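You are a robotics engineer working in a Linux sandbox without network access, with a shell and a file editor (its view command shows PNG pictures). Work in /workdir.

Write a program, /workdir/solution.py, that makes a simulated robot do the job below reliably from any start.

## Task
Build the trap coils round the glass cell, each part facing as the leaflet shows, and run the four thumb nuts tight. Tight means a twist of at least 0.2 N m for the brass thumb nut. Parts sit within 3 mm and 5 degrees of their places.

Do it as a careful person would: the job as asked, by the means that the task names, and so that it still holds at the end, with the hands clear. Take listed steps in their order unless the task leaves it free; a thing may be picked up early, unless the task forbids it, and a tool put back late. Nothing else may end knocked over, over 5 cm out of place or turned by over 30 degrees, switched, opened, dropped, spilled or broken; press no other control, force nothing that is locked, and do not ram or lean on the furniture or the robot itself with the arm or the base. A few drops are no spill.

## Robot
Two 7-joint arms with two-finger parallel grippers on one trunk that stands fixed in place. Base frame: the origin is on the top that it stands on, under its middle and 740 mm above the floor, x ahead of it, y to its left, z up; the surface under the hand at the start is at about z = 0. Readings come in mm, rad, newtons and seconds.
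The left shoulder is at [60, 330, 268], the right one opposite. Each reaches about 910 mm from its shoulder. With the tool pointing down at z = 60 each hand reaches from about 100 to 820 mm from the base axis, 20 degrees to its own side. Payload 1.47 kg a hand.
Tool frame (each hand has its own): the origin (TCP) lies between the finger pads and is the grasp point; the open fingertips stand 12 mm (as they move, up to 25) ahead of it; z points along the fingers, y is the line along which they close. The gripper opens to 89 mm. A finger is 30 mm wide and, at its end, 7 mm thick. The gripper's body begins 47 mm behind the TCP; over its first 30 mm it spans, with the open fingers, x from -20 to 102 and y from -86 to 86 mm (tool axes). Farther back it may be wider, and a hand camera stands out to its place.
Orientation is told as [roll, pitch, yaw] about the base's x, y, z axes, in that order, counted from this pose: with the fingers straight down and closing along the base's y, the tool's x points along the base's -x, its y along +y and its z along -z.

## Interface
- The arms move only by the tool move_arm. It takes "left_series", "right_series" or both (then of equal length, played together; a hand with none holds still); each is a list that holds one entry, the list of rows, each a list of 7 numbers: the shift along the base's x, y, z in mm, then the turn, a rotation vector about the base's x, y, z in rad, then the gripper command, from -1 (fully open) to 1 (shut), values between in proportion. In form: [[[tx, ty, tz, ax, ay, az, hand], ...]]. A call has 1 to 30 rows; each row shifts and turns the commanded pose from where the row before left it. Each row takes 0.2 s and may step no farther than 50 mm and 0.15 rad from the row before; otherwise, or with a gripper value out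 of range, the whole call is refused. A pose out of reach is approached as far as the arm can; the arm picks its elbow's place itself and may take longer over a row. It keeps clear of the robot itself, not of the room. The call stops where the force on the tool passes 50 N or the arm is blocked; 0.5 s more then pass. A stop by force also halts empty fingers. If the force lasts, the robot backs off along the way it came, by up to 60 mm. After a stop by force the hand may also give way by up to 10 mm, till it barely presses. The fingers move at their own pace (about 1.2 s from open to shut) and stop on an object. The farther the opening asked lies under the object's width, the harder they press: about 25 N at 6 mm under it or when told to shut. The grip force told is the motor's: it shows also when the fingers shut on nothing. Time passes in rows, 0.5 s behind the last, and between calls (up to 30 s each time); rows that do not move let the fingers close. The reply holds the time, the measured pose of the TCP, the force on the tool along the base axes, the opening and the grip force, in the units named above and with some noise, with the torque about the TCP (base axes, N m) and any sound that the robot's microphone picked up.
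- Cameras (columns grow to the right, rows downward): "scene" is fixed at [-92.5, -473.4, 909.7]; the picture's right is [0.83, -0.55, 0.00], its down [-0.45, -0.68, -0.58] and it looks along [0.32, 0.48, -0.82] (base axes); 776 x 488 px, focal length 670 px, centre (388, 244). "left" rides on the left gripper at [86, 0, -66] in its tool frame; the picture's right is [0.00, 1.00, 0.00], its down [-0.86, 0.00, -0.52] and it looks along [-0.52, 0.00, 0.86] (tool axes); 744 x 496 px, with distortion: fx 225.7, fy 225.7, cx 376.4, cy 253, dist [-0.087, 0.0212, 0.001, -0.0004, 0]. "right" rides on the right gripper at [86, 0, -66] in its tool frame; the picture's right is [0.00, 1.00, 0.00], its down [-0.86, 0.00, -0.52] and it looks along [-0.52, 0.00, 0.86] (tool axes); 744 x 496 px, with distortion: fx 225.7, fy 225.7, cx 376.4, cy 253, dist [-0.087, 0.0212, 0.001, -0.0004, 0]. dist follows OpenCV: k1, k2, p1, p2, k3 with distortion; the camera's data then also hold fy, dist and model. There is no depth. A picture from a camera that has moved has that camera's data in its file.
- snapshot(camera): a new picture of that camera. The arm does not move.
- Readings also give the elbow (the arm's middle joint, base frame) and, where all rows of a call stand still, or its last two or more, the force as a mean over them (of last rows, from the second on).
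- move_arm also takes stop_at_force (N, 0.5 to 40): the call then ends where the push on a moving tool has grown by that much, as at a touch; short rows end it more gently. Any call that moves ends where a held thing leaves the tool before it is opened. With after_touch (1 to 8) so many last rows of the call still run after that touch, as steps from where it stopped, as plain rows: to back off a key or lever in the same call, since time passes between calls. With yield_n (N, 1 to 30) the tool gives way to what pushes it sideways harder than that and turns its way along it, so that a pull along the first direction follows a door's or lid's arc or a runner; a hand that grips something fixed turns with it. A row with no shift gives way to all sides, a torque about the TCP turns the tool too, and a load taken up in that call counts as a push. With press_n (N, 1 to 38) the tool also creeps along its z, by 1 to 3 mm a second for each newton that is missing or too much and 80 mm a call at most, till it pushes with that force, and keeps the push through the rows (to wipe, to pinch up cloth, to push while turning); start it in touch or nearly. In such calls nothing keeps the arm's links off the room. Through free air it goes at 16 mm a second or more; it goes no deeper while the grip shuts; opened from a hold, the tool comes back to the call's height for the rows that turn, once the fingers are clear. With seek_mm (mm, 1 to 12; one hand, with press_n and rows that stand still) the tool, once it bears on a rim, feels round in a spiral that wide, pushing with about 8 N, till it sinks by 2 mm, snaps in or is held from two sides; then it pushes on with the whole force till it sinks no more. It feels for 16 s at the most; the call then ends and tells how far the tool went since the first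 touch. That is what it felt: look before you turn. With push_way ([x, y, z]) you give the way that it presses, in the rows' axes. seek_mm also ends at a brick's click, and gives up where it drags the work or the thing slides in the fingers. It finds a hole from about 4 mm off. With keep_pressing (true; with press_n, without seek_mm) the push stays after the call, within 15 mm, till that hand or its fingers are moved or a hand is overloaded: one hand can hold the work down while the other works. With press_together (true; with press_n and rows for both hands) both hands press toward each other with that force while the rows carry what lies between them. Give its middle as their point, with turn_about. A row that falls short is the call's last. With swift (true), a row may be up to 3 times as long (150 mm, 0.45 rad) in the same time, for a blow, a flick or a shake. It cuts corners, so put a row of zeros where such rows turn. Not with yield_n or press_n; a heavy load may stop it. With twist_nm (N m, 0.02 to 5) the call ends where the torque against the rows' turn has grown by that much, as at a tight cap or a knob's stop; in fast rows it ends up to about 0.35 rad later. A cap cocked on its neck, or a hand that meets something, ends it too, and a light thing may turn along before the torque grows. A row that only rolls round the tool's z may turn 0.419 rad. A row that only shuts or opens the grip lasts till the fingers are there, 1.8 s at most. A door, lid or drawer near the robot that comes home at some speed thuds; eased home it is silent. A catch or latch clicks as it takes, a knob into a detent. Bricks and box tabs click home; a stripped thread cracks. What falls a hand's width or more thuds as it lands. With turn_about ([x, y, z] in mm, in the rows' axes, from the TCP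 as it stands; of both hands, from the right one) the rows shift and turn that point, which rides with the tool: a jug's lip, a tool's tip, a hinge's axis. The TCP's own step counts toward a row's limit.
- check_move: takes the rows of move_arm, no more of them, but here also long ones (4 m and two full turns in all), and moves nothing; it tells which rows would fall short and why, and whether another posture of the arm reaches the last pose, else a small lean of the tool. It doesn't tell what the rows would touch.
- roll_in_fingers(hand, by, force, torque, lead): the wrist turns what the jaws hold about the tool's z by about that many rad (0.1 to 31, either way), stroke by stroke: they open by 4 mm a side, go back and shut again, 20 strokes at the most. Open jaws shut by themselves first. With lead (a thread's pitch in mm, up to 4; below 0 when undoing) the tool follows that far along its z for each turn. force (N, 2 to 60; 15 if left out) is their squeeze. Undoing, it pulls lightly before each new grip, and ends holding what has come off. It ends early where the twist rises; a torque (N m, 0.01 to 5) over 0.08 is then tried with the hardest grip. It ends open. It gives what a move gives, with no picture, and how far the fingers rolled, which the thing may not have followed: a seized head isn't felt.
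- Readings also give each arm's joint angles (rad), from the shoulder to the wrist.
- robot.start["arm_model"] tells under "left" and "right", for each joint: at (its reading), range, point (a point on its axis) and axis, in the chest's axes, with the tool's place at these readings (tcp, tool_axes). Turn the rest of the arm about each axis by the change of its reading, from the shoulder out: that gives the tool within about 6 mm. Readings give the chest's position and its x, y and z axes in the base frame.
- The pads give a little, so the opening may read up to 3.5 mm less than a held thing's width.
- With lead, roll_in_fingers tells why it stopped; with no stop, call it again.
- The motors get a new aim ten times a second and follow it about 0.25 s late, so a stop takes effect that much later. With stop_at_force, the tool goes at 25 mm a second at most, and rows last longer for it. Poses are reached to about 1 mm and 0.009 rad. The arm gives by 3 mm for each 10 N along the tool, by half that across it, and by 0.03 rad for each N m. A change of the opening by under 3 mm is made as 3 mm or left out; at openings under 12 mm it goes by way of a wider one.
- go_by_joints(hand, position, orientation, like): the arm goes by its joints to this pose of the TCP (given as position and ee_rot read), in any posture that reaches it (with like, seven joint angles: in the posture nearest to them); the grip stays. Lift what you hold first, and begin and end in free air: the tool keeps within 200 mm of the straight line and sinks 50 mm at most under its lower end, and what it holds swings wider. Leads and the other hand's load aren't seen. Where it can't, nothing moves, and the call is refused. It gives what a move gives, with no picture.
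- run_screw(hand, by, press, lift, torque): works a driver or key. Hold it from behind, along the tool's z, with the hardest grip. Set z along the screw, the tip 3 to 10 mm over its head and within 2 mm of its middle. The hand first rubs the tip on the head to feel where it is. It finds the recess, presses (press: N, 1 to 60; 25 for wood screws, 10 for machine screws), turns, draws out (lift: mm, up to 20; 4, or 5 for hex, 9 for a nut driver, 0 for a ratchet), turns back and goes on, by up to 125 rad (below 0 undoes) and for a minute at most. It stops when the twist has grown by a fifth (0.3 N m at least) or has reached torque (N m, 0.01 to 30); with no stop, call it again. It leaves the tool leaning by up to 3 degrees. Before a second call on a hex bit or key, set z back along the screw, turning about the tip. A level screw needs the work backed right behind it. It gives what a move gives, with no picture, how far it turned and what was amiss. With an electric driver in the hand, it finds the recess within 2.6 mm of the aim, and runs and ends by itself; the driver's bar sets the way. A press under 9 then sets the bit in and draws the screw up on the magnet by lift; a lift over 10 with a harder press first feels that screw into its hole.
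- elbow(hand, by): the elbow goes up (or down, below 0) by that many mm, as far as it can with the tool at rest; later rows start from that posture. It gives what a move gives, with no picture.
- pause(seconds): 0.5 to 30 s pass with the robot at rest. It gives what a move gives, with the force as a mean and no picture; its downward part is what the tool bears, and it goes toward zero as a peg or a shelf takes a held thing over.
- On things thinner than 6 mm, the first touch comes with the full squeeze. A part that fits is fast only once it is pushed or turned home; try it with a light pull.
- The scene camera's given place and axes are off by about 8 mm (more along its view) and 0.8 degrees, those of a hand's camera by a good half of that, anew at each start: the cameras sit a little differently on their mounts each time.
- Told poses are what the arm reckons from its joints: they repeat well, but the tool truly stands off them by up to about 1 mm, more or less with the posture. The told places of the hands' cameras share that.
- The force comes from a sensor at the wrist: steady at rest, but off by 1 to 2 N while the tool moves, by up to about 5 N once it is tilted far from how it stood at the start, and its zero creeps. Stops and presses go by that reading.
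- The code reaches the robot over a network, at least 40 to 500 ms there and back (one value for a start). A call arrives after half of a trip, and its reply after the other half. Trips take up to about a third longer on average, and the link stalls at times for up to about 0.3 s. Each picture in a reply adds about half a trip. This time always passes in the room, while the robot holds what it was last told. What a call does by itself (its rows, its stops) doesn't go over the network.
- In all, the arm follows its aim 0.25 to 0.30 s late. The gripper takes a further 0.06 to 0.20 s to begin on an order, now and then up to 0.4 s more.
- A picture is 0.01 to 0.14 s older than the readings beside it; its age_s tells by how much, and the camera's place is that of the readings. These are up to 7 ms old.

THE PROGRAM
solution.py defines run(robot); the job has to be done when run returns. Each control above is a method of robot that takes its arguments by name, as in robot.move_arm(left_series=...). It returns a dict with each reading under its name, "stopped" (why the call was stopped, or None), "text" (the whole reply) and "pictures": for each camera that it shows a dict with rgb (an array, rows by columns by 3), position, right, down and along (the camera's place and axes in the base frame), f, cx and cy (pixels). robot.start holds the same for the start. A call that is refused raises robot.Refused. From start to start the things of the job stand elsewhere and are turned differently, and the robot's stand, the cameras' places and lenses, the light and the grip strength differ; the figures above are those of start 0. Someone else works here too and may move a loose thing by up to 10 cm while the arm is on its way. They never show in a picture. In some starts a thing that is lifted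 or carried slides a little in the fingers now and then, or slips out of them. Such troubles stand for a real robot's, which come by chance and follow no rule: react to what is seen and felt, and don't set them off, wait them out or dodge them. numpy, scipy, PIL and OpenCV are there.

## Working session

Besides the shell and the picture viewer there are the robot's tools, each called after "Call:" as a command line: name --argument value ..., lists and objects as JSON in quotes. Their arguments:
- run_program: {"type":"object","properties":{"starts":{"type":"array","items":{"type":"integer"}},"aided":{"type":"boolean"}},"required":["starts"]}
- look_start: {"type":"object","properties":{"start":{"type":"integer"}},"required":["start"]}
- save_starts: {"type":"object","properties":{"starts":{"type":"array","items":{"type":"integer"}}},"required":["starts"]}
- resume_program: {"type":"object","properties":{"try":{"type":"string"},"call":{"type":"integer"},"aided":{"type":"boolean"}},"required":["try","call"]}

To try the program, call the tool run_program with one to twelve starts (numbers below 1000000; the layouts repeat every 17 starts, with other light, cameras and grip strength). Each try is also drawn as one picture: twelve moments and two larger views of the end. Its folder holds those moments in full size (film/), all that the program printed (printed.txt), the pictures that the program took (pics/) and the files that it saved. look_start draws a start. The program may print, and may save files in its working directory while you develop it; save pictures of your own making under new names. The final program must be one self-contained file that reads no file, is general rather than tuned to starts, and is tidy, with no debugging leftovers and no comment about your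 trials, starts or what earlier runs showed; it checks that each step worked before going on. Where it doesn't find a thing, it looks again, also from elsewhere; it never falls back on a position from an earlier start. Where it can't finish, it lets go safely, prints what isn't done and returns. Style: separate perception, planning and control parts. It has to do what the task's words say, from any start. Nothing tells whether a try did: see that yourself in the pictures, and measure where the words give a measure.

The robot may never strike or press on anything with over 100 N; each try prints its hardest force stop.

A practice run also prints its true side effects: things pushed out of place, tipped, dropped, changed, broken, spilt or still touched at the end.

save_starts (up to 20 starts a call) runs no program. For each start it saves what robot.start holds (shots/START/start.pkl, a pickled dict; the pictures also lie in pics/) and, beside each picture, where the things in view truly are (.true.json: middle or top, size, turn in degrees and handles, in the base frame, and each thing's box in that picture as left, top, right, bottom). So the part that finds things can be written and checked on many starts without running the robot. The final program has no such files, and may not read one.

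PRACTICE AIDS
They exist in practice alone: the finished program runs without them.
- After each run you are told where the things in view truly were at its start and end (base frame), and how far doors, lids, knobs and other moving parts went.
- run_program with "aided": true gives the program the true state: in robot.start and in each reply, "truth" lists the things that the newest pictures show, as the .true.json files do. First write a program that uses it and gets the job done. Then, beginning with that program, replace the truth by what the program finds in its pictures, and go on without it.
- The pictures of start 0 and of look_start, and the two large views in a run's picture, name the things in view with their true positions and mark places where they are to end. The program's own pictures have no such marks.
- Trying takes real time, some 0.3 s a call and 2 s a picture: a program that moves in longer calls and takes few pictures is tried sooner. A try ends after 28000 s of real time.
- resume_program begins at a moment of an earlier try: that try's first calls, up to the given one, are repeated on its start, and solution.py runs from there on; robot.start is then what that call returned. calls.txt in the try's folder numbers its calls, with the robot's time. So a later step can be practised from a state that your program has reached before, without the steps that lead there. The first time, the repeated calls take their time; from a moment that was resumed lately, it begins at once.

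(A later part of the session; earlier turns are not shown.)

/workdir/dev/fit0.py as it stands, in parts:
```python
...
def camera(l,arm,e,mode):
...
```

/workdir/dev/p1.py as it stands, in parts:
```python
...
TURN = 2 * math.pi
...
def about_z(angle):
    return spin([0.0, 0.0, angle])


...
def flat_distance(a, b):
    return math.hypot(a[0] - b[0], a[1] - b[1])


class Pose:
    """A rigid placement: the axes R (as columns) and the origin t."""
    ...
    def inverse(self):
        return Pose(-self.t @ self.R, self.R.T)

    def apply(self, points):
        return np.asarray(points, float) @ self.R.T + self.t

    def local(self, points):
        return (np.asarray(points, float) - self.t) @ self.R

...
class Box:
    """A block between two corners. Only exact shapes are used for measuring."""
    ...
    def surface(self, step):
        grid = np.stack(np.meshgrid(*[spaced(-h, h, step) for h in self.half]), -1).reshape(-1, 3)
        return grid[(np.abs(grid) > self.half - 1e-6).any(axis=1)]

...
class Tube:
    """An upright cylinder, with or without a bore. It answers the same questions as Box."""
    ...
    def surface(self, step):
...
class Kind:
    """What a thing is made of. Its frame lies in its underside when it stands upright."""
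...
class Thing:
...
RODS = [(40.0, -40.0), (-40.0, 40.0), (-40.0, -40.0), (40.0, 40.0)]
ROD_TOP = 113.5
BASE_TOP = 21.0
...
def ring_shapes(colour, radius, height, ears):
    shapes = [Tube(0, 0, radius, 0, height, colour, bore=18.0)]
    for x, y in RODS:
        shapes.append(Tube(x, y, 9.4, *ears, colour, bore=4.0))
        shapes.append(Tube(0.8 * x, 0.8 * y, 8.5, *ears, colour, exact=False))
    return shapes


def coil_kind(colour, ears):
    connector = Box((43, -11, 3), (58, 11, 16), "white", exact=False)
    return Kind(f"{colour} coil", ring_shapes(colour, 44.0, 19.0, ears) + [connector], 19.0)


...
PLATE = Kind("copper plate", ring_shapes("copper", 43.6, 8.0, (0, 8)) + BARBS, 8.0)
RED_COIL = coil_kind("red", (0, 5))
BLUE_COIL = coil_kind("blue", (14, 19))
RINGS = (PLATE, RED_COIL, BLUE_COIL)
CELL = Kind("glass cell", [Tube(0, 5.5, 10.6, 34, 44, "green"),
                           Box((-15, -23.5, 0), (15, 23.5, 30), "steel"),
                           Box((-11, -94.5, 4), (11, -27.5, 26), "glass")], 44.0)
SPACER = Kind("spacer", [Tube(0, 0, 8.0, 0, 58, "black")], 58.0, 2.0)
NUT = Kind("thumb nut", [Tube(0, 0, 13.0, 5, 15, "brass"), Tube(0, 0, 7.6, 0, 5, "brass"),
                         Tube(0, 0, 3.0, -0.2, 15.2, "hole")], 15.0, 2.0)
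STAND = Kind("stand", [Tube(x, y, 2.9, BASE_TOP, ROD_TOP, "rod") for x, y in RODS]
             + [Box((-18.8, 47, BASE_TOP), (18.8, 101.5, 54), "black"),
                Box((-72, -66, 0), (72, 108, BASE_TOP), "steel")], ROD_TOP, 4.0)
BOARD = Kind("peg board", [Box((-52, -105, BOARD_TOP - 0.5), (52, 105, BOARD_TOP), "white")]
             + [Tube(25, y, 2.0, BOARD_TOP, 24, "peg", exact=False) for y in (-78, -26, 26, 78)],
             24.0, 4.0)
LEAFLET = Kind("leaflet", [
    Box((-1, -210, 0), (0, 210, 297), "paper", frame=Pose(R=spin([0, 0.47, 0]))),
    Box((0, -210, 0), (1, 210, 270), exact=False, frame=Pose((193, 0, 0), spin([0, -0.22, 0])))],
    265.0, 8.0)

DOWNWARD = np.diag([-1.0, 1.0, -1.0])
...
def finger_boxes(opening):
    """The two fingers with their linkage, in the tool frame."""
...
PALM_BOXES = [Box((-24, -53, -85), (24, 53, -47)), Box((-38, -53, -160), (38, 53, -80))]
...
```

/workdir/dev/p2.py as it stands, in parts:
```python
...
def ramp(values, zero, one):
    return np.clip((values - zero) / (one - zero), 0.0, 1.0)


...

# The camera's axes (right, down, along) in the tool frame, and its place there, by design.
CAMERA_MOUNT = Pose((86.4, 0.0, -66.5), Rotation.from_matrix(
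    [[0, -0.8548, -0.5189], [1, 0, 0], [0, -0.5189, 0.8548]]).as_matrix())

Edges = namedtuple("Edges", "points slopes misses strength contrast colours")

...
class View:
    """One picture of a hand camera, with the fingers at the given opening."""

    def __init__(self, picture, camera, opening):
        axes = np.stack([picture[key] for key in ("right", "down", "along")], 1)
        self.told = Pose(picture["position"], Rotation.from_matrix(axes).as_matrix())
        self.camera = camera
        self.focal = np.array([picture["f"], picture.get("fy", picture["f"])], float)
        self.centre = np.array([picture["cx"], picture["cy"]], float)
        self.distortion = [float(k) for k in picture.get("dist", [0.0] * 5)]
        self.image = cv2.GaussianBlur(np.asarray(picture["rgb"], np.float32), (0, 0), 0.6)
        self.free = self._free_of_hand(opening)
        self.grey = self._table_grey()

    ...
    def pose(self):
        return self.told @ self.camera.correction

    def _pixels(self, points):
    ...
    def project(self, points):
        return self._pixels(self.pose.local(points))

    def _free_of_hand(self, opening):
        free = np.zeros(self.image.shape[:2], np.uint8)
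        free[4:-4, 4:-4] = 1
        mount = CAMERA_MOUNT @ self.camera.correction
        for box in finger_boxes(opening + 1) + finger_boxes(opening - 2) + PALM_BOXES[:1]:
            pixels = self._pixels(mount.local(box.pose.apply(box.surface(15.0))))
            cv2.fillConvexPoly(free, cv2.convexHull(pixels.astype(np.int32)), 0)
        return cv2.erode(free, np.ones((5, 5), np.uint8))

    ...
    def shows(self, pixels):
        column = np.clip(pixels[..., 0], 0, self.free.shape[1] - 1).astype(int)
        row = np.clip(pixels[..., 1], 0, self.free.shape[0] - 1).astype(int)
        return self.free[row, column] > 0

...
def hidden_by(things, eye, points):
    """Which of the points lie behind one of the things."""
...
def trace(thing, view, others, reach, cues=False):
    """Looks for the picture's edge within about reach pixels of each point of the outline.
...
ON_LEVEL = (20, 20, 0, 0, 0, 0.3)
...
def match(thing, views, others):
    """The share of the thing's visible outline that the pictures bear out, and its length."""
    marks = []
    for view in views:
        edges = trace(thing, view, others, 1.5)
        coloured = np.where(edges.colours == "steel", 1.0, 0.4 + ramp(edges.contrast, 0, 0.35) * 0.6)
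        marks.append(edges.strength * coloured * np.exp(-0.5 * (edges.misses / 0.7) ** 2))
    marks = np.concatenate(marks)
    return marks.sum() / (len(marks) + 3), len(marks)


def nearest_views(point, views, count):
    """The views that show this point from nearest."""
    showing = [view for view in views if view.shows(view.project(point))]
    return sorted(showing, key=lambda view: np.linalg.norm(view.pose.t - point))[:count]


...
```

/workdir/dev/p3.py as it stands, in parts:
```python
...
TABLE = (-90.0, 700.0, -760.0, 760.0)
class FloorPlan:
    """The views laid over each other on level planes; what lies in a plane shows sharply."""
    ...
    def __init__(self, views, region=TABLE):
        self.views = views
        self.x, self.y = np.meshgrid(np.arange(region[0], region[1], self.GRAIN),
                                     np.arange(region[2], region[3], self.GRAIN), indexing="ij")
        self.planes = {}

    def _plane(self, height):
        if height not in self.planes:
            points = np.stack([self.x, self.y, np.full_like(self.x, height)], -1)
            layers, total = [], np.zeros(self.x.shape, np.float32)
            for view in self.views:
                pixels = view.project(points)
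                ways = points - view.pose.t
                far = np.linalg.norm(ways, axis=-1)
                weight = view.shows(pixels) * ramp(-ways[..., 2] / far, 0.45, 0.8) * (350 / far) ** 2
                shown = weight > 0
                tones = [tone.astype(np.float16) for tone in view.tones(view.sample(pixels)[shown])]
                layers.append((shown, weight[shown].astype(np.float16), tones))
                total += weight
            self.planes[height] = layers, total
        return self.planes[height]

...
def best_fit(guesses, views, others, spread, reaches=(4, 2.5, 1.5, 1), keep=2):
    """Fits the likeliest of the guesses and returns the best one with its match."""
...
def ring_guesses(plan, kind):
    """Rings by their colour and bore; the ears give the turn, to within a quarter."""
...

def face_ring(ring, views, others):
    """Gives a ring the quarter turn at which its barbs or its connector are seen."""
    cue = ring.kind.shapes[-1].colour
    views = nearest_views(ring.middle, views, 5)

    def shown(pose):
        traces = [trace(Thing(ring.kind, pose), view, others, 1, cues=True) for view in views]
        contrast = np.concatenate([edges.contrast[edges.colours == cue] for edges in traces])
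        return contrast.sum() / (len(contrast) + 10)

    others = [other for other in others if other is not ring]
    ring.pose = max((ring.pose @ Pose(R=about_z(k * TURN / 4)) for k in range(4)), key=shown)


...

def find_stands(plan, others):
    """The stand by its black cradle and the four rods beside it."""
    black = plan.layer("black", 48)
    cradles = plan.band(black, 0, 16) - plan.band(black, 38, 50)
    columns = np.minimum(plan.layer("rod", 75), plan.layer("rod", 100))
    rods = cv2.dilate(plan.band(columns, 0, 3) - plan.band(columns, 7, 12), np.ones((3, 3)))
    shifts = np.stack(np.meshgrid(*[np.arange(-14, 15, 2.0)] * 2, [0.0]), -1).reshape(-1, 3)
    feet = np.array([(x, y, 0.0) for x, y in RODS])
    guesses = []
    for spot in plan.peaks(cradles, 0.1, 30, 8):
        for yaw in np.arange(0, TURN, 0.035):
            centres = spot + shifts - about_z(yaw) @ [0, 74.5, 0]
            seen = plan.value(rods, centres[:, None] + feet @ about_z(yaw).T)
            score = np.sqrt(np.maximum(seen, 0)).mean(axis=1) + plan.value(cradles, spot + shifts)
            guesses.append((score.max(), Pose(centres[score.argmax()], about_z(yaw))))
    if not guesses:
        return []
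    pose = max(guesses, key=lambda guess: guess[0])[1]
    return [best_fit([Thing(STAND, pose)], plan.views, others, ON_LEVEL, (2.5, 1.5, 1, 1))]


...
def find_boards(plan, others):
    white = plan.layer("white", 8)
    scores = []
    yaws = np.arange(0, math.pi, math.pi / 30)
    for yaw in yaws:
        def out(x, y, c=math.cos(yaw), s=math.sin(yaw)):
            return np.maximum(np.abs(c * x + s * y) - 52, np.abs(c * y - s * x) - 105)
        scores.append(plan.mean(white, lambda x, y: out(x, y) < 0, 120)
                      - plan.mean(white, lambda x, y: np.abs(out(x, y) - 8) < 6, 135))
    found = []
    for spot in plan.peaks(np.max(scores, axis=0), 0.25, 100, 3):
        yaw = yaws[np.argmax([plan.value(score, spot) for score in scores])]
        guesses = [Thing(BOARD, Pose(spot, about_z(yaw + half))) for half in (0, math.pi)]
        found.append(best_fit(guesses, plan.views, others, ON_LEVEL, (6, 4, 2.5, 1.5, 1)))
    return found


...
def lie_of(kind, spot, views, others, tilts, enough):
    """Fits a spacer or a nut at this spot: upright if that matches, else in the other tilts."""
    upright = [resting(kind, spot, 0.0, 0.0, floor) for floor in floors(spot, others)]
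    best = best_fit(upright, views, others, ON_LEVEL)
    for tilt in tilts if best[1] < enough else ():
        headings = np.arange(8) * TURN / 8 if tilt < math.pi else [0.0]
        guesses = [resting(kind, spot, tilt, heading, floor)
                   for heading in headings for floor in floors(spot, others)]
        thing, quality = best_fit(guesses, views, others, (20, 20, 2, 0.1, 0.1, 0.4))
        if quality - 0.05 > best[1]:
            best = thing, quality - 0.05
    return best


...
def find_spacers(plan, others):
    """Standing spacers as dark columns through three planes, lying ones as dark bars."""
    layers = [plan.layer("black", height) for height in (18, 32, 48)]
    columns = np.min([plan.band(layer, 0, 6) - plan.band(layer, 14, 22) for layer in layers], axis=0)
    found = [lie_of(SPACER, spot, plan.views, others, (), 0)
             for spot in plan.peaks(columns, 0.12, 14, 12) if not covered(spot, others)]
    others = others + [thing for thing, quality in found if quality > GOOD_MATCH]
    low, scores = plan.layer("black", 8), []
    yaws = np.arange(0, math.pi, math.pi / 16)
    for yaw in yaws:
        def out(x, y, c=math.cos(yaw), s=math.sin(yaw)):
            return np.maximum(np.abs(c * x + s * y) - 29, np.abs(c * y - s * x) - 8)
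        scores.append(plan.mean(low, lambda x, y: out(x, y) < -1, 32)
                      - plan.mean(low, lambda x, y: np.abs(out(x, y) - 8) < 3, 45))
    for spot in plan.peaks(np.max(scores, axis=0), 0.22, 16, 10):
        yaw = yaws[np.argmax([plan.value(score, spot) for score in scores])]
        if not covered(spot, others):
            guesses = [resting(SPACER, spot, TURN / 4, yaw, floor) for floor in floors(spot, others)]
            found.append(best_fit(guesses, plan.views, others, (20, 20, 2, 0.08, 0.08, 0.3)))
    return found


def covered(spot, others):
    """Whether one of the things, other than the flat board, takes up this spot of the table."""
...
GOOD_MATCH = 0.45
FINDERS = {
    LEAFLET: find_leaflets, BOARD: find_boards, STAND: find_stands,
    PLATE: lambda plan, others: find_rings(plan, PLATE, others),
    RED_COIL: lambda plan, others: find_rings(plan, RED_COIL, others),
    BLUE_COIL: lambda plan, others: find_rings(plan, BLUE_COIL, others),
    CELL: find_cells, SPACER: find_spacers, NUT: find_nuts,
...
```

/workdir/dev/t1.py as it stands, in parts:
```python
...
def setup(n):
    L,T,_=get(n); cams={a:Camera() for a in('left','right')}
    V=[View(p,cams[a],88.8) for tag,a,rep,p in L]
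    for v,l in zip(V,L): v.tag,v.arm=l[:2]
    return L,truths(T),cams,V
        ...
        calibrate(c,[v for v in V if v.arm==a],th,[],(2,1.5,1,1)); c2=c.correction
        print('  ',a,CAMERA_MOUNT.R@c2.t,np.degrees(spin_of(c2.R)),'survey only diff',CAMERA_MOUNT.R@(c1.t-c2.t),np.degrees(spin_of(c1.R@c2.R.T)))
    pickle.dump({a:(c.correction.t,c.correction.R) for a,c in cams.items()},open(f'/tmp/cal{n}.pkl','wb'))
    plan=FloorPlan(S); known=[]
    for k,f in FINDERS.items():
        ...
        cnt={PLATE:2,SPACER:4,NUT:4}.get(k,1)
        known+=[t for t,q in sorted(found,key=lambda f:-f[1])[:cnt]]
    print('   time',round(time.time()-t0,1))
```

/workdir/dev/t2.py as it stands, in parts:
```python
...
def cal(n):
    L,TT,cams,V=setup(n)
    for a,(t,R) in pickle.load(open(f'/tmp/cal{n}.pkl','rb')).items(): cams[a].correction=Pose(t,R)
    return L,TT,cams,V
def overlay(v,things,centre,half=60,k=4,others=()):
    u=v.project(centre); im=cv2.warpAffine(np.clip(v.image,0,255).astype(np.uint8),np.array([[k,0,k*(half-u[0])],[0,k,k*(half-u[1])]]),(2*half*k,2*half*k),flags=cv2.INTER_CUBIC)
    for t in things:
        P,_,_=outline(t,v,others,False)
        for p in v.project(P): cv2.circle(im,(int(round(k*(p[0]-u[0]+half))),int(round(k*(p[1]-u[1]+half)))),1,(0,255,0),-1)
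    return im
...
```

View /workdir/pics/t.png

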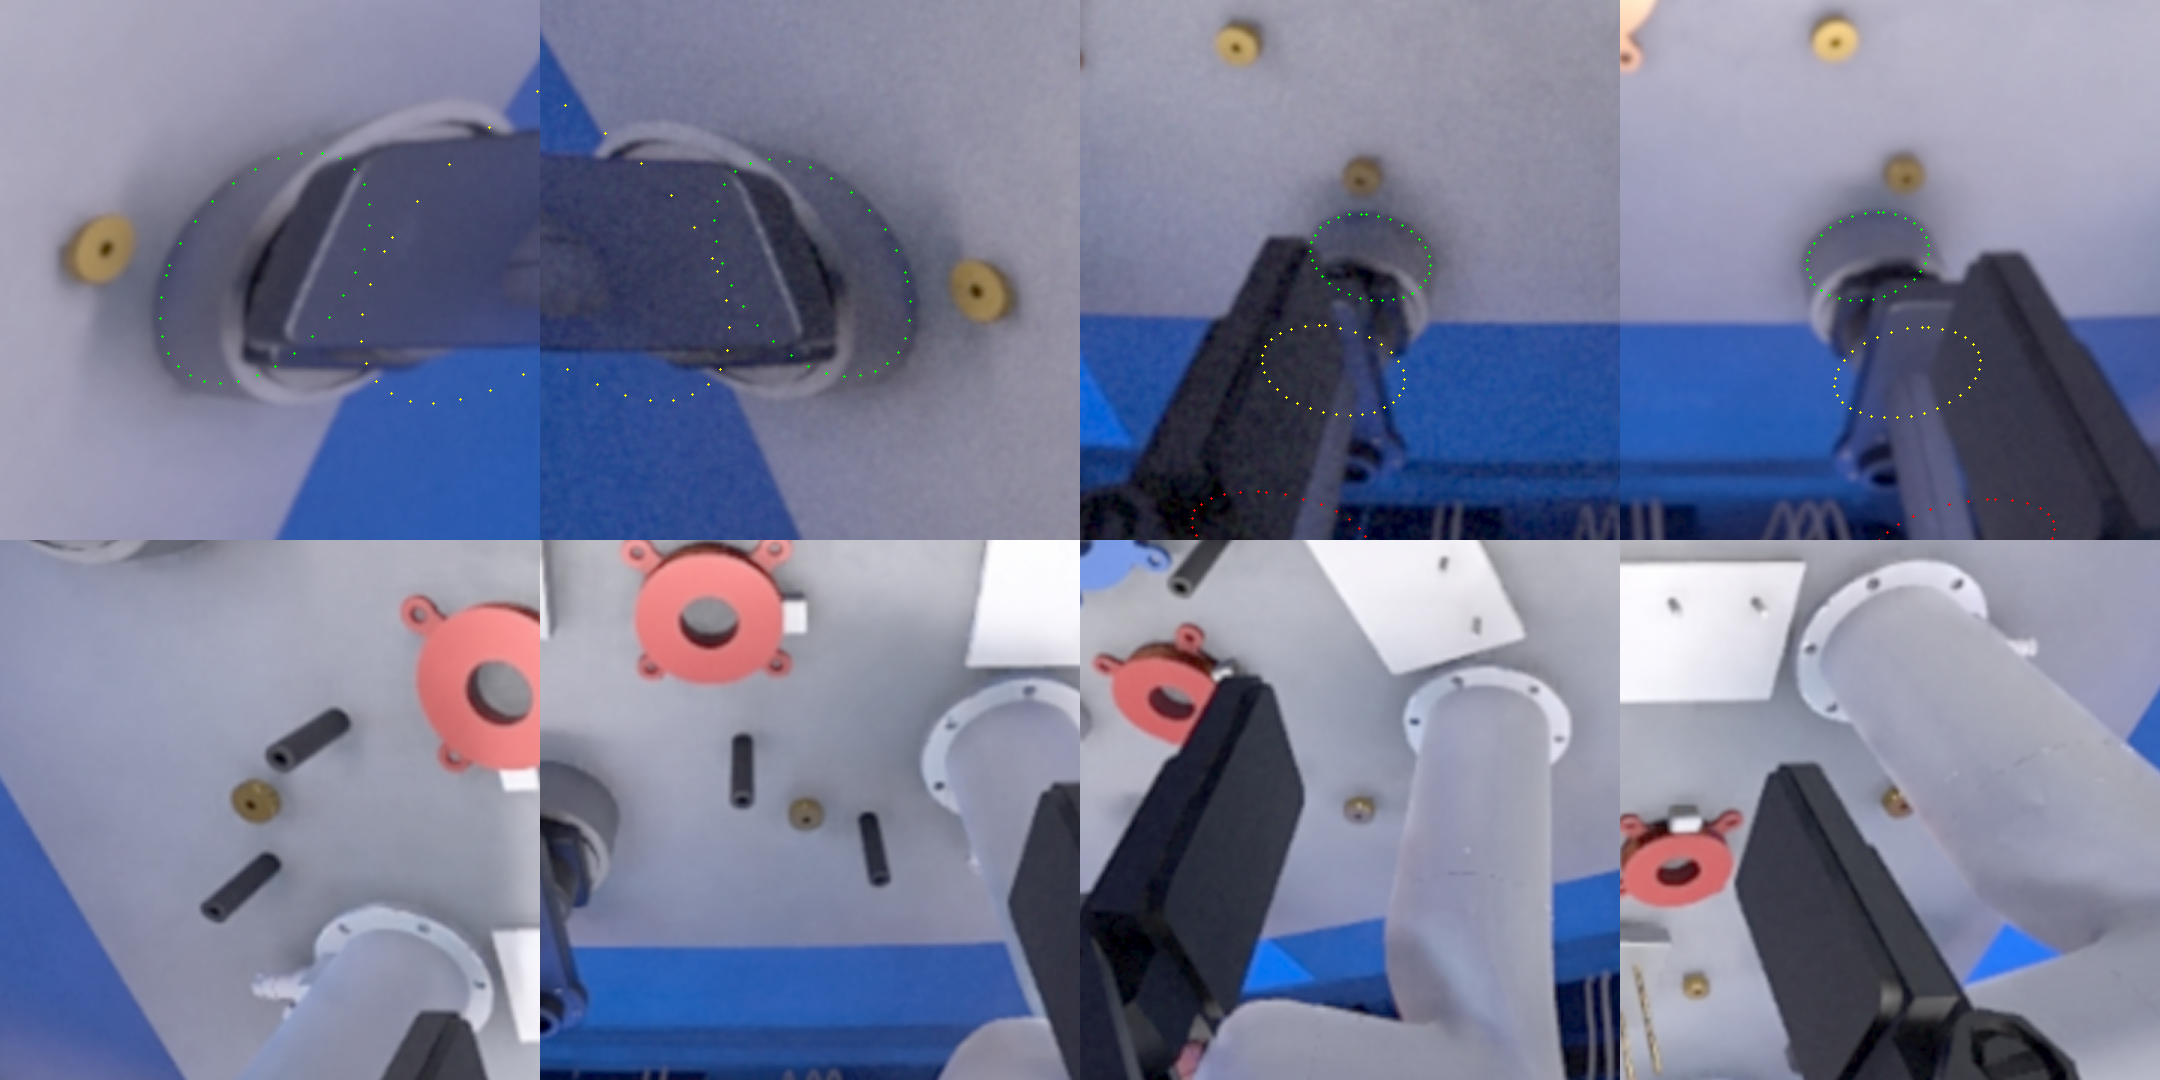

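View /workdir/runs/011_start16/film.png

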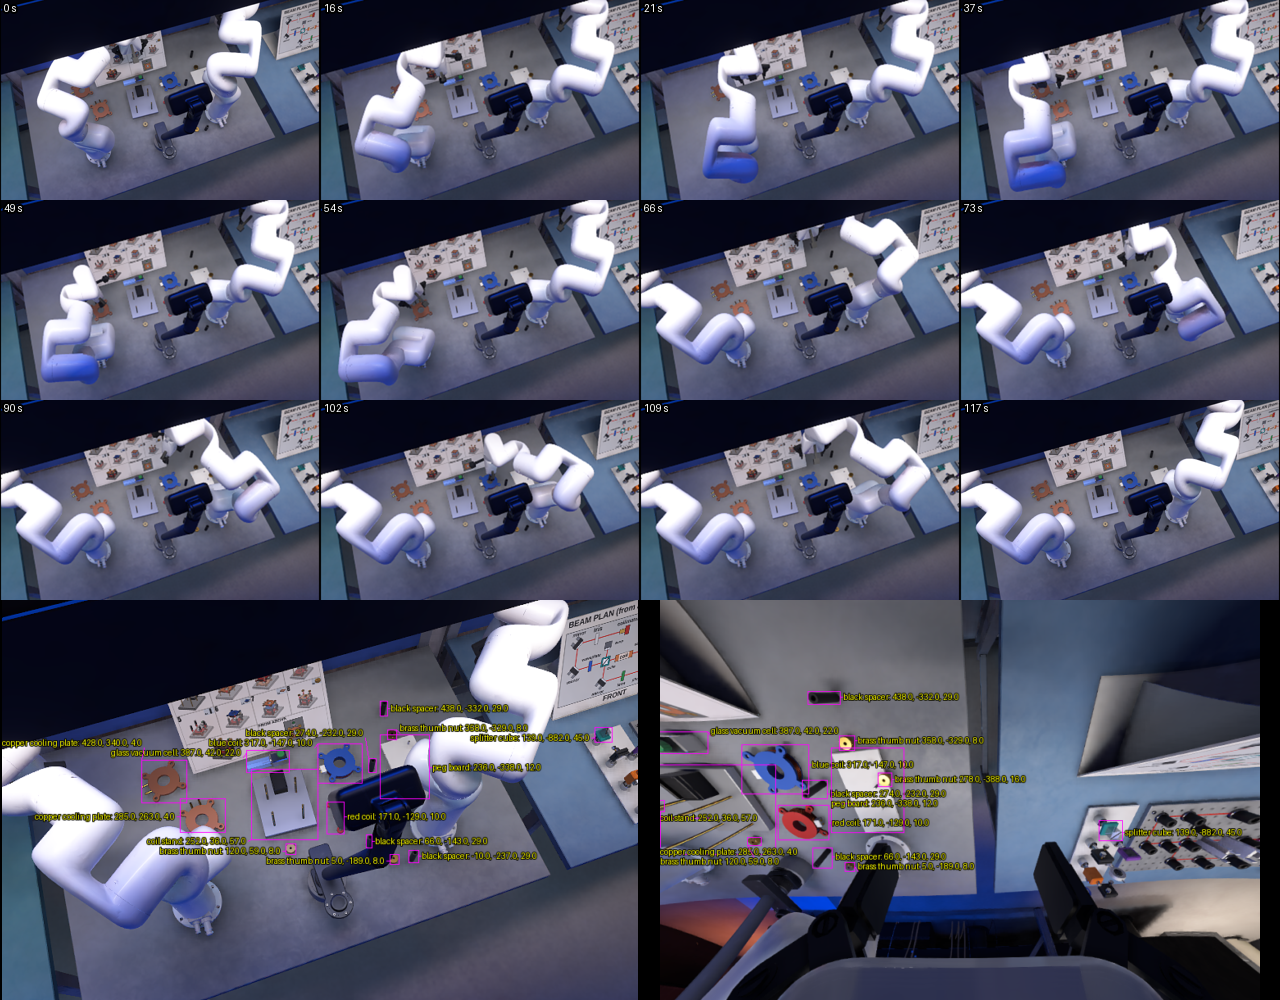

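```bash
cd /workdir/dev
python3 - <<'E'
s=open('p1.py').read()
s=s.replace('Tube(x, y, 9.4, *ears, colour, bore=4.0)','Tube(x, y, 9.25, *ears, colour, bore=4.15)')
s=s.replace('coil_kind("red", (0, 5))','coil_kind("red", (0, 4.5))').replace('coil_kind("blue", (14, 19))','coil_kind("blue", (14.2, 18.8))')
s=s.replace('''CELL = Kind("glass cell", [Tube(0, 5.5, 10.6, 34, 44, "green"),
                           Box((-15, -23.5, 0), (15, 23.5, 30), "steel"),
                           Box((-11, -94.5, 4), (11, -27.5, 26), "glass")], 44.0)
SPACER = Kind("spacer", [Tube(0, 0, 8.0, 0, 58, "black")], 58.0, 2.0)
NUT = Kind("thumb nut", [Tube(0, 0, 13.0, 5, 15, "brass"), Tube(0, 0, 7.6, 0, 5, "brass"),
                         Tube(0, 0, 3.0, -0.2, 15.2, "hole")], 15.0, 2.0)
''','''CELL = Kind("glass cell", [Tube(0, 5.5, 10.6, 34.6, 43.8, "green"),
                           Box((-14.5, -23.2, 0), (14.5, 23.2, 29.4), "steel"),
                           Box((-10.9, -94.3, 4.2), (10.9, -27.3, 25.9), "glass")], 44.0)
SPACER = Kind("spacer", [Tube(0, 0, 7.85, 0.2, 57.8, "black")], 58.0, 2.0)
NUT = Kind("thumb nut", [Tube(0, 0, 12.9, 5.4, 14.7, "brass"), Tube(0, 0, 7.6, 0.2, 5.4, "brass"),
                         Tube(0, 0, 3.0, 14.7, 14.9, "hole"), Tube(0, 0, 3.0, 0, 0.2, "hole")],
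           15.0, 2.0)
''')
s=s.replace('''Box((-72, -66, 0), (72, 108, BASE_TOP), "steel")], ROD_TOP, 4.0)''','''Box((-71.5, -65.5, 0), (71.5, 107.5, BASE_TOP), exact=False)], ROD_TOP, 4.0)''')
s=s.replace('''    265.0, 8.0)
''','''    265.0, 4.0)
ROBOT_BODY = Kind("robot", [Tube(0, 0, 50, 0, 500, exact=False)]
                  + [Tube(60, y, radius, 0, top, exact=False)
                     for y in (330, -330) for radius, top in ((46, 330), (63, 10))], 500.0, 4.0)
''')
s=s.replace('ROD_TOP = 113.5','ROD_TOP = 113.4')
open('p1.py','w').write(s)

s=open('p2.py').read()
a=s.index("# The camera's axes (right"); b=s.index('Edges = namedtuple')
s=s[:a]+s[b:]
s=s.replace('''    """One picture of a hand camera, with the fingers at the given opening."""

    def __init__(self, picture, camera, opening):''','''    """One picture of a hand camera, taken with the tool at this pose and opening."""

    def __init__(self, picture, camera, tool, opening):''')
s=s.replace('self._free_of_hand(opening)','self._free_of_hand(tool, opening)').replace('def _free_of_hand(self, opening)','def _free_of_hand(self, tool, opening)')
s=s.replace('''        mount = CAMERA_MOUNT @ self.camera.correction
        for box in finger_boxes(opening + 1) + finger_boxes(opening - 2) + PALM_BOXES[:1]:
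            pixels = self._pixels(mount.local(box.pose.apply(box.surface(15.0))))
''','''        for box in finger_boxes(opening) + PALM_BOXES[:1]:
            pixels = self.project((tool @ box.pose).apply(box.surface(15.0)))
''')
s=s.replace('''    return marks.sum() / (len(marks) + 3), len(marks)''','''    return float(marks.sum()) / (len(marks) + 5), len(marks)''')
open('p2.py','w').write(s)

s=open('p3.py').read()
s=s.replace('''        self.planes = {}
''','''        spots = np.stack([self.x, self.y, np.full_like(self.x, 20.0)], -1).reshape(-1, 3)
        self.unblocked = [~hidden_by([Thing(ROBOT_BODY, Pose())], view.pose.t, spots)
                          .reshape(self.x.shape) for view in views]
        self.planes = {}
''')
s=s.replace('''            for view in self.views:
                pixels = view.project(points)''','''            for view, unblocked in zip(self.views, self.unblocked):
                pixels = view.project(points)''')
s=s.replace('''                weight = view.shows(pixels) * ramp(-ways[..., 2] / far, 0.45, 0.8) * (350 / far) ** 2
''','''                weight = ramp(-ways[..., 2] / far, 0.45, 0.8) * (350 / far) ** 2
                weight *= view.shows(pixels) & unblocked
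''')
a=s.index('def face_ring'); b=s.index('def find_stands')
s=s[:a]+'''def faced(thing, turns, views, others):
    """The thing, in that one of so many like-looking turns at which its cues are seen."""
    cue = thing.kind.shapes[-1].colour
    views = nearest_views(thing.middle, views, 5)

    def shown(guess):
        traces = [trace(guess, view, others, 1, cues=True) for view in views]
        contrasts = [value for edges in traces for value in edges.contrast[edges.colours == cue]]
        return sum(contrasts) / (len(contrasts) + 10)

    return max((Thing(thing.kind, thing.pose @ Pose(R=about_z(k * TURN / turns)))
                for k in range(turns)), key=shown)


def find_rings(plan, kind, others):
    found = [best_fit([guess], plan.views, others, ON_LEVEL) for guess in ring_guesses(plan, kind)]
    return [(faced(ring, 4, plan.views, others), quality) for ring, quality in found]


'''+s[b:]
s=s.replace('''        guesses = [Thing(BOARD, Pose(spot, about_z(yaw + half))) for half in (0, math.pi)]
        found.append(best_fit(guesses, plan.views, others, ON_LEVEL, (6, 4, 2.5, 1.5, 1)))
''','''        if not covered(spot, others):
            board, quality = best_fit([Thing(BOARD, Pose(spot, about_z(yaw)))], plan.views, others,
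                                      ON_LEVEL, (6, 4, 2.5, 1.5, 1))
            found.append((faced(board, 2, plan.views, others), quality))
''')
s=s.replace('best_fit(guesses, views, others, (20, 20, 2, 0.1, 0.1, 0.4))','best_fit(guesses, views, others, (20, 20, 0.5, 0.01, 0.01, 0.4))')
s=s.replace("(20, 20, 2, 0.08, 0.08, 0.3)","(20, 20, 1, 0.03, 0.03, 0.3)")
s+='''STOCK = {LEAFLET: 1, BOARD: 1, STAND: 1, PLATE: 2, RED_COIL: 1, BLUE_COIL: 1, CELL: 1,
         SPACER: 4, NUT: 4}


class Scene:
    """Where everything is believed to be."""

    def __init__(self):
        self.body = Thing(ROBOT_BODY, Pose())
        self.loose = []
        self.mounted = []
        self.last_seen = []

    @property
    def things(self):
        return [self.body] + self.loose + self.mounted

    @property
    def obstacles(self):
        return self.things + [thing for thing in self.last_seen if self.missing(thing.kind)]

    @property
    def stand(self):
        return next(iter(self.of(STAND)), None)

    def of(self, kind):
        return [thing for thing in self.loose if thing.kind is kind]

    def missing(self, kind):
        return STOCK[kind] - sum(thing.kind is kind for thing in self.things)

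    def move_stand(self, pose):
        change = pose @ self.stand.pose.inverse()
        for thing in [self.stand] + self.mounted:
            thing.pose = change @ thing.pose

    def lose(self, thing):
        self.loose.remove(thing)
        self.last_seen.append(thing)

    def search(self, views, region=TABLE):
        """Adds the missing things that these views show."""
        plan = FloorPlan(views, region)
        for kind, finder in FINDERS.items():
            found = finder(plan, self.things) if self.missing(kind) else []
            for thing, quality in sorted(found, key=lambda item: -item[1]):
                twins = [other for other in self.things if other.kind is kind
                         and flat_distance(other.middle, thing.middle) < 12]
                if quality > GOOD_MATCH and self.missing(kind) and not twins:
                    self.loose.append(thing)
        self.last_seen = [thing for thing in self.last_seen if self.missing(thing.kind)]

    def vanished(self, view, held=()):
        """The loose things that this view should show well, but doesn't."""
        gone = []
        for thing in self.loose:
            near = flat_distance(thing.middle, view.pose.t) < 1.1 * view.pose.t[2]
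            if near and thing.kind not in (LEAFLET, STAND):
                others = [other for other in self.things if other is not thing] + list(held)
                guess, quality = best_fit([Thing(thing.kind, thing.pose)], [view], others,
                                          (3, 3, 0, 0, 0, 0.05), (3, 1.5))
                girth = 2 * thing.kind.size * view.focal[0] / np.linalg.norm(thing.middle - view.pose.t)
                if quality < 0.25 and match(guess, [view], others)[1] > 0.5 * girth:
                    gone.append(thing)
        return gone

'''
open('p3.py','w').write(s)
s=open('t1.py').read()
s=s.replace("V=[View(p,cams[a],88.8) for tag,a,rep,p in L]","V=[View(p,cams[a],Pose(rep[a+'_position'],Rotation.from_euler('xyz',rep[a+'_ee_rot']).as_matrix()@DOWNWARD),88.8) for tag,a,rep,p in L]")
s=s.replace("        print('  ',a,CAMERA_MOUNT","        0 and print('  ',a,CAMERA_MOUNT").replace("plan=FloorPlan(S); known=[]","plan=FloorPlan(S); known=[Thing(ROBOT_BODY,Pose())]")
s=s.replace("    print('   time'","    pickle.dump([(t.kind.name,t.pose.t,t.pose.R) for t in known],open(f'/tmp/scene{n}.pkl','wb'))\n    print('   time'")
s=s.replace("known+=[t for t,q in sorted(found,key=lambda f:-f[1])[:cnt]]","new=[]\n        for t,q in sorted(found,key=lambda f:-f[1]):\n            if len(new)<cnt and q>GOOD_MATCH and all(flat_distance(t.middle,o.middle)>12 for o in new): new.append(t)\n        known+=new")
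open('t1.py','w').write(s)
E
cat > all1.sh <<'E'
(OMP_NUM_THREADS=1 python3 t1.py 0 1 2 3 4 5 6 7 > /tmp/a.txt & OMP_NUM_THREADS=1 python3 t1.py 8 9 10 11 12 13 14 16 > /tmp/b.txt; wait) && cat /tmp/a.txt /tmp/b.txt | tr -d '\n' | sed 's/time [0-9]*\.[0-9]/\n/g; s/   */ /g; s/ -\?0d//g; s/ [012]\.[0-9]mm//g; s/q0//g'
E
sh all1.sh
```

```text
0 rings 4 leaflet .57 4.0mm peg board .71|FALSE .38 at [ 258. -246. 12.] stand .66 copper plate .69|.62 red coil .73 blue coil .70 glass cell .55 spacer .86|.81|.76|.74|FALSE .31 at [ 400. -332. 29.] thumb nut .85|.77|.73|.67 
1 rings 4 leaflet .71 peg board .61 stand .86 copper plate .76|.74 red coil .77 blue coil .68 glass cell .62 spacer .89|.80|.77|.72 thumb nut .78|.76|.69|.64 
2 rings 4 leaflet .58 peg board .70 stand .75 copper plate .73|.71 red coil .77 blue coil .69 glass cell .63 spacer .88|.86|.82 -1d|.81|FALSE .33 at [ 277. -403. 29.]|FALSE .31 at [ 202. -290. 15.] thumb nut .86|.77|.77|.55 
3 rings 4 leaflet .63 peg board .61 stand .75 copper plate .76|.66 red coil .74 blue coil .70 glass cell .57 1d spacer .80|.77|.77|.69 thumb nut .79|.77|.66|.53 
4 rings 4 leaflet .62 3.7mm peg board .65|FALSE .32 at [ 297. -235. 12.] stand .78 copper plate .72|.68 red coil .80 blue coil .71 glass cell .65 spacer .92|.91|.87|.83 thumb nut .84|.79|.78|.77 
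5 rings 4 leaflet .59 peg board .57 stand .62 copper plate .63|.60 red coil .78 blue coil .72 glass cell .63 spacer .79|.76|.76|.75 thumb nut .79|.77|.75 -10d|.52 
6 rings 4 leaflet .57 4.1mm peg board .65 stand .81 copper plate .78|.75 red coil .80 blue coil .72 glass cell .65 spacer .89|.89|.87|.85|FALSE .32 at [ 107. -177. 8.] thumb nut .85|.83|.80|.63 -1d 
7 rings 4 leaflet .50 3.1mm peg board .65 stand .74 copper plate .68|.61 red coil .69 -1d blue coil .67 glass cell .62 spacer .86|.82|.75|.67|FALSE .39 at [43. -4. 29.] thumb nut .79|.68|.59|.48 
8 rings 4 leaflet .49 4.0mm peg board .66 stand .55 copper plate .61|.56 red coil .74 blue coil .68 glass cell .62 spacer .73|.73|.69|.68 thumb nut .77|.74|.58|.53 
9 rings 4 leaflet .59 3.2mm peg board .76|FALSE .30 at [ 239. -246. 12.] stand .67 copper plate .72|.66 red coil .71 blue coil .69 glass cell .49 -1d spacer .84|.80|.79|.74|FALSE .37 at [ 138. -300. 8.]|FALSE .31 at [ 142. -331. 8.] thumb nut .86|.78|.71|.68 
10 rings 4 leaflet .62 4.3mm peg board .64 stand .67 copper plate .75|.68 red coil .78 1d blue coil .79 glass cell .68 1d spacer .84|.83|.81|.78|FALSE .36 at [ 38. -119. 8.]|FALSE .36 at [ 115. -391. 8.] thumb nut .86|.78|.70|.64 
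11 rings 4 leaflet .52 3.2mm peg board .73|FALSE .31 at [ 438. -247. 12.] stand .78 copper plate .74 1d|.60 1d red coil .68 blue coil .72 glass cell .61 spacer .87|.86|.81|.81|FALSE .39 at [ 580. -301. 8.] thumb nut .88|.86|.82|.76 
12 rings 4 leaflet .54 3.8mm peg board .67 stand .60 1d copper plate .73|.65 red coil .57 blue coil .50 -1d glass cell .61 spacer .78|.74|.72|.66 thumb nut .71|.69|.54|.50 -7d 
13 rings 4 leaflet .59 peg board .69|FALSE .36 at [ 439. -281. 12.] stand .71 copper plate .71 -1d|.61 red coil .71 blue coil .70 glass cell .59 spacer .86|.85|.85|.83 thumb nut .82|.74|.60|.60 
14 rings 4 leaflet .56 4.4mm -1d peg board .65 stand .66 copper plate .64|.61 red coil .83 blue coil .76 glass cell .65 spacer .91|.89|.88|.87|FALSE .32 at [ 437. -725. 7.] thumb nut .89|.86|.82|.60 
16 rings 4 leaflet .47 peg board .73 stand .64 copper plate .68 -1d|.62 -1d red coil .80 blue coil .67 glass cell .54 spacer .93|.87|.75|.68|FALSE .37 at [ 626. -355. 7.]|FALSE .34 at [ 625. -498. 8.]|FALSE .33 at [ 625. -482. 8.]|FALSE .30 at [ 626. -455. 8.] thumb nut .85|.74|.73|.63 
```

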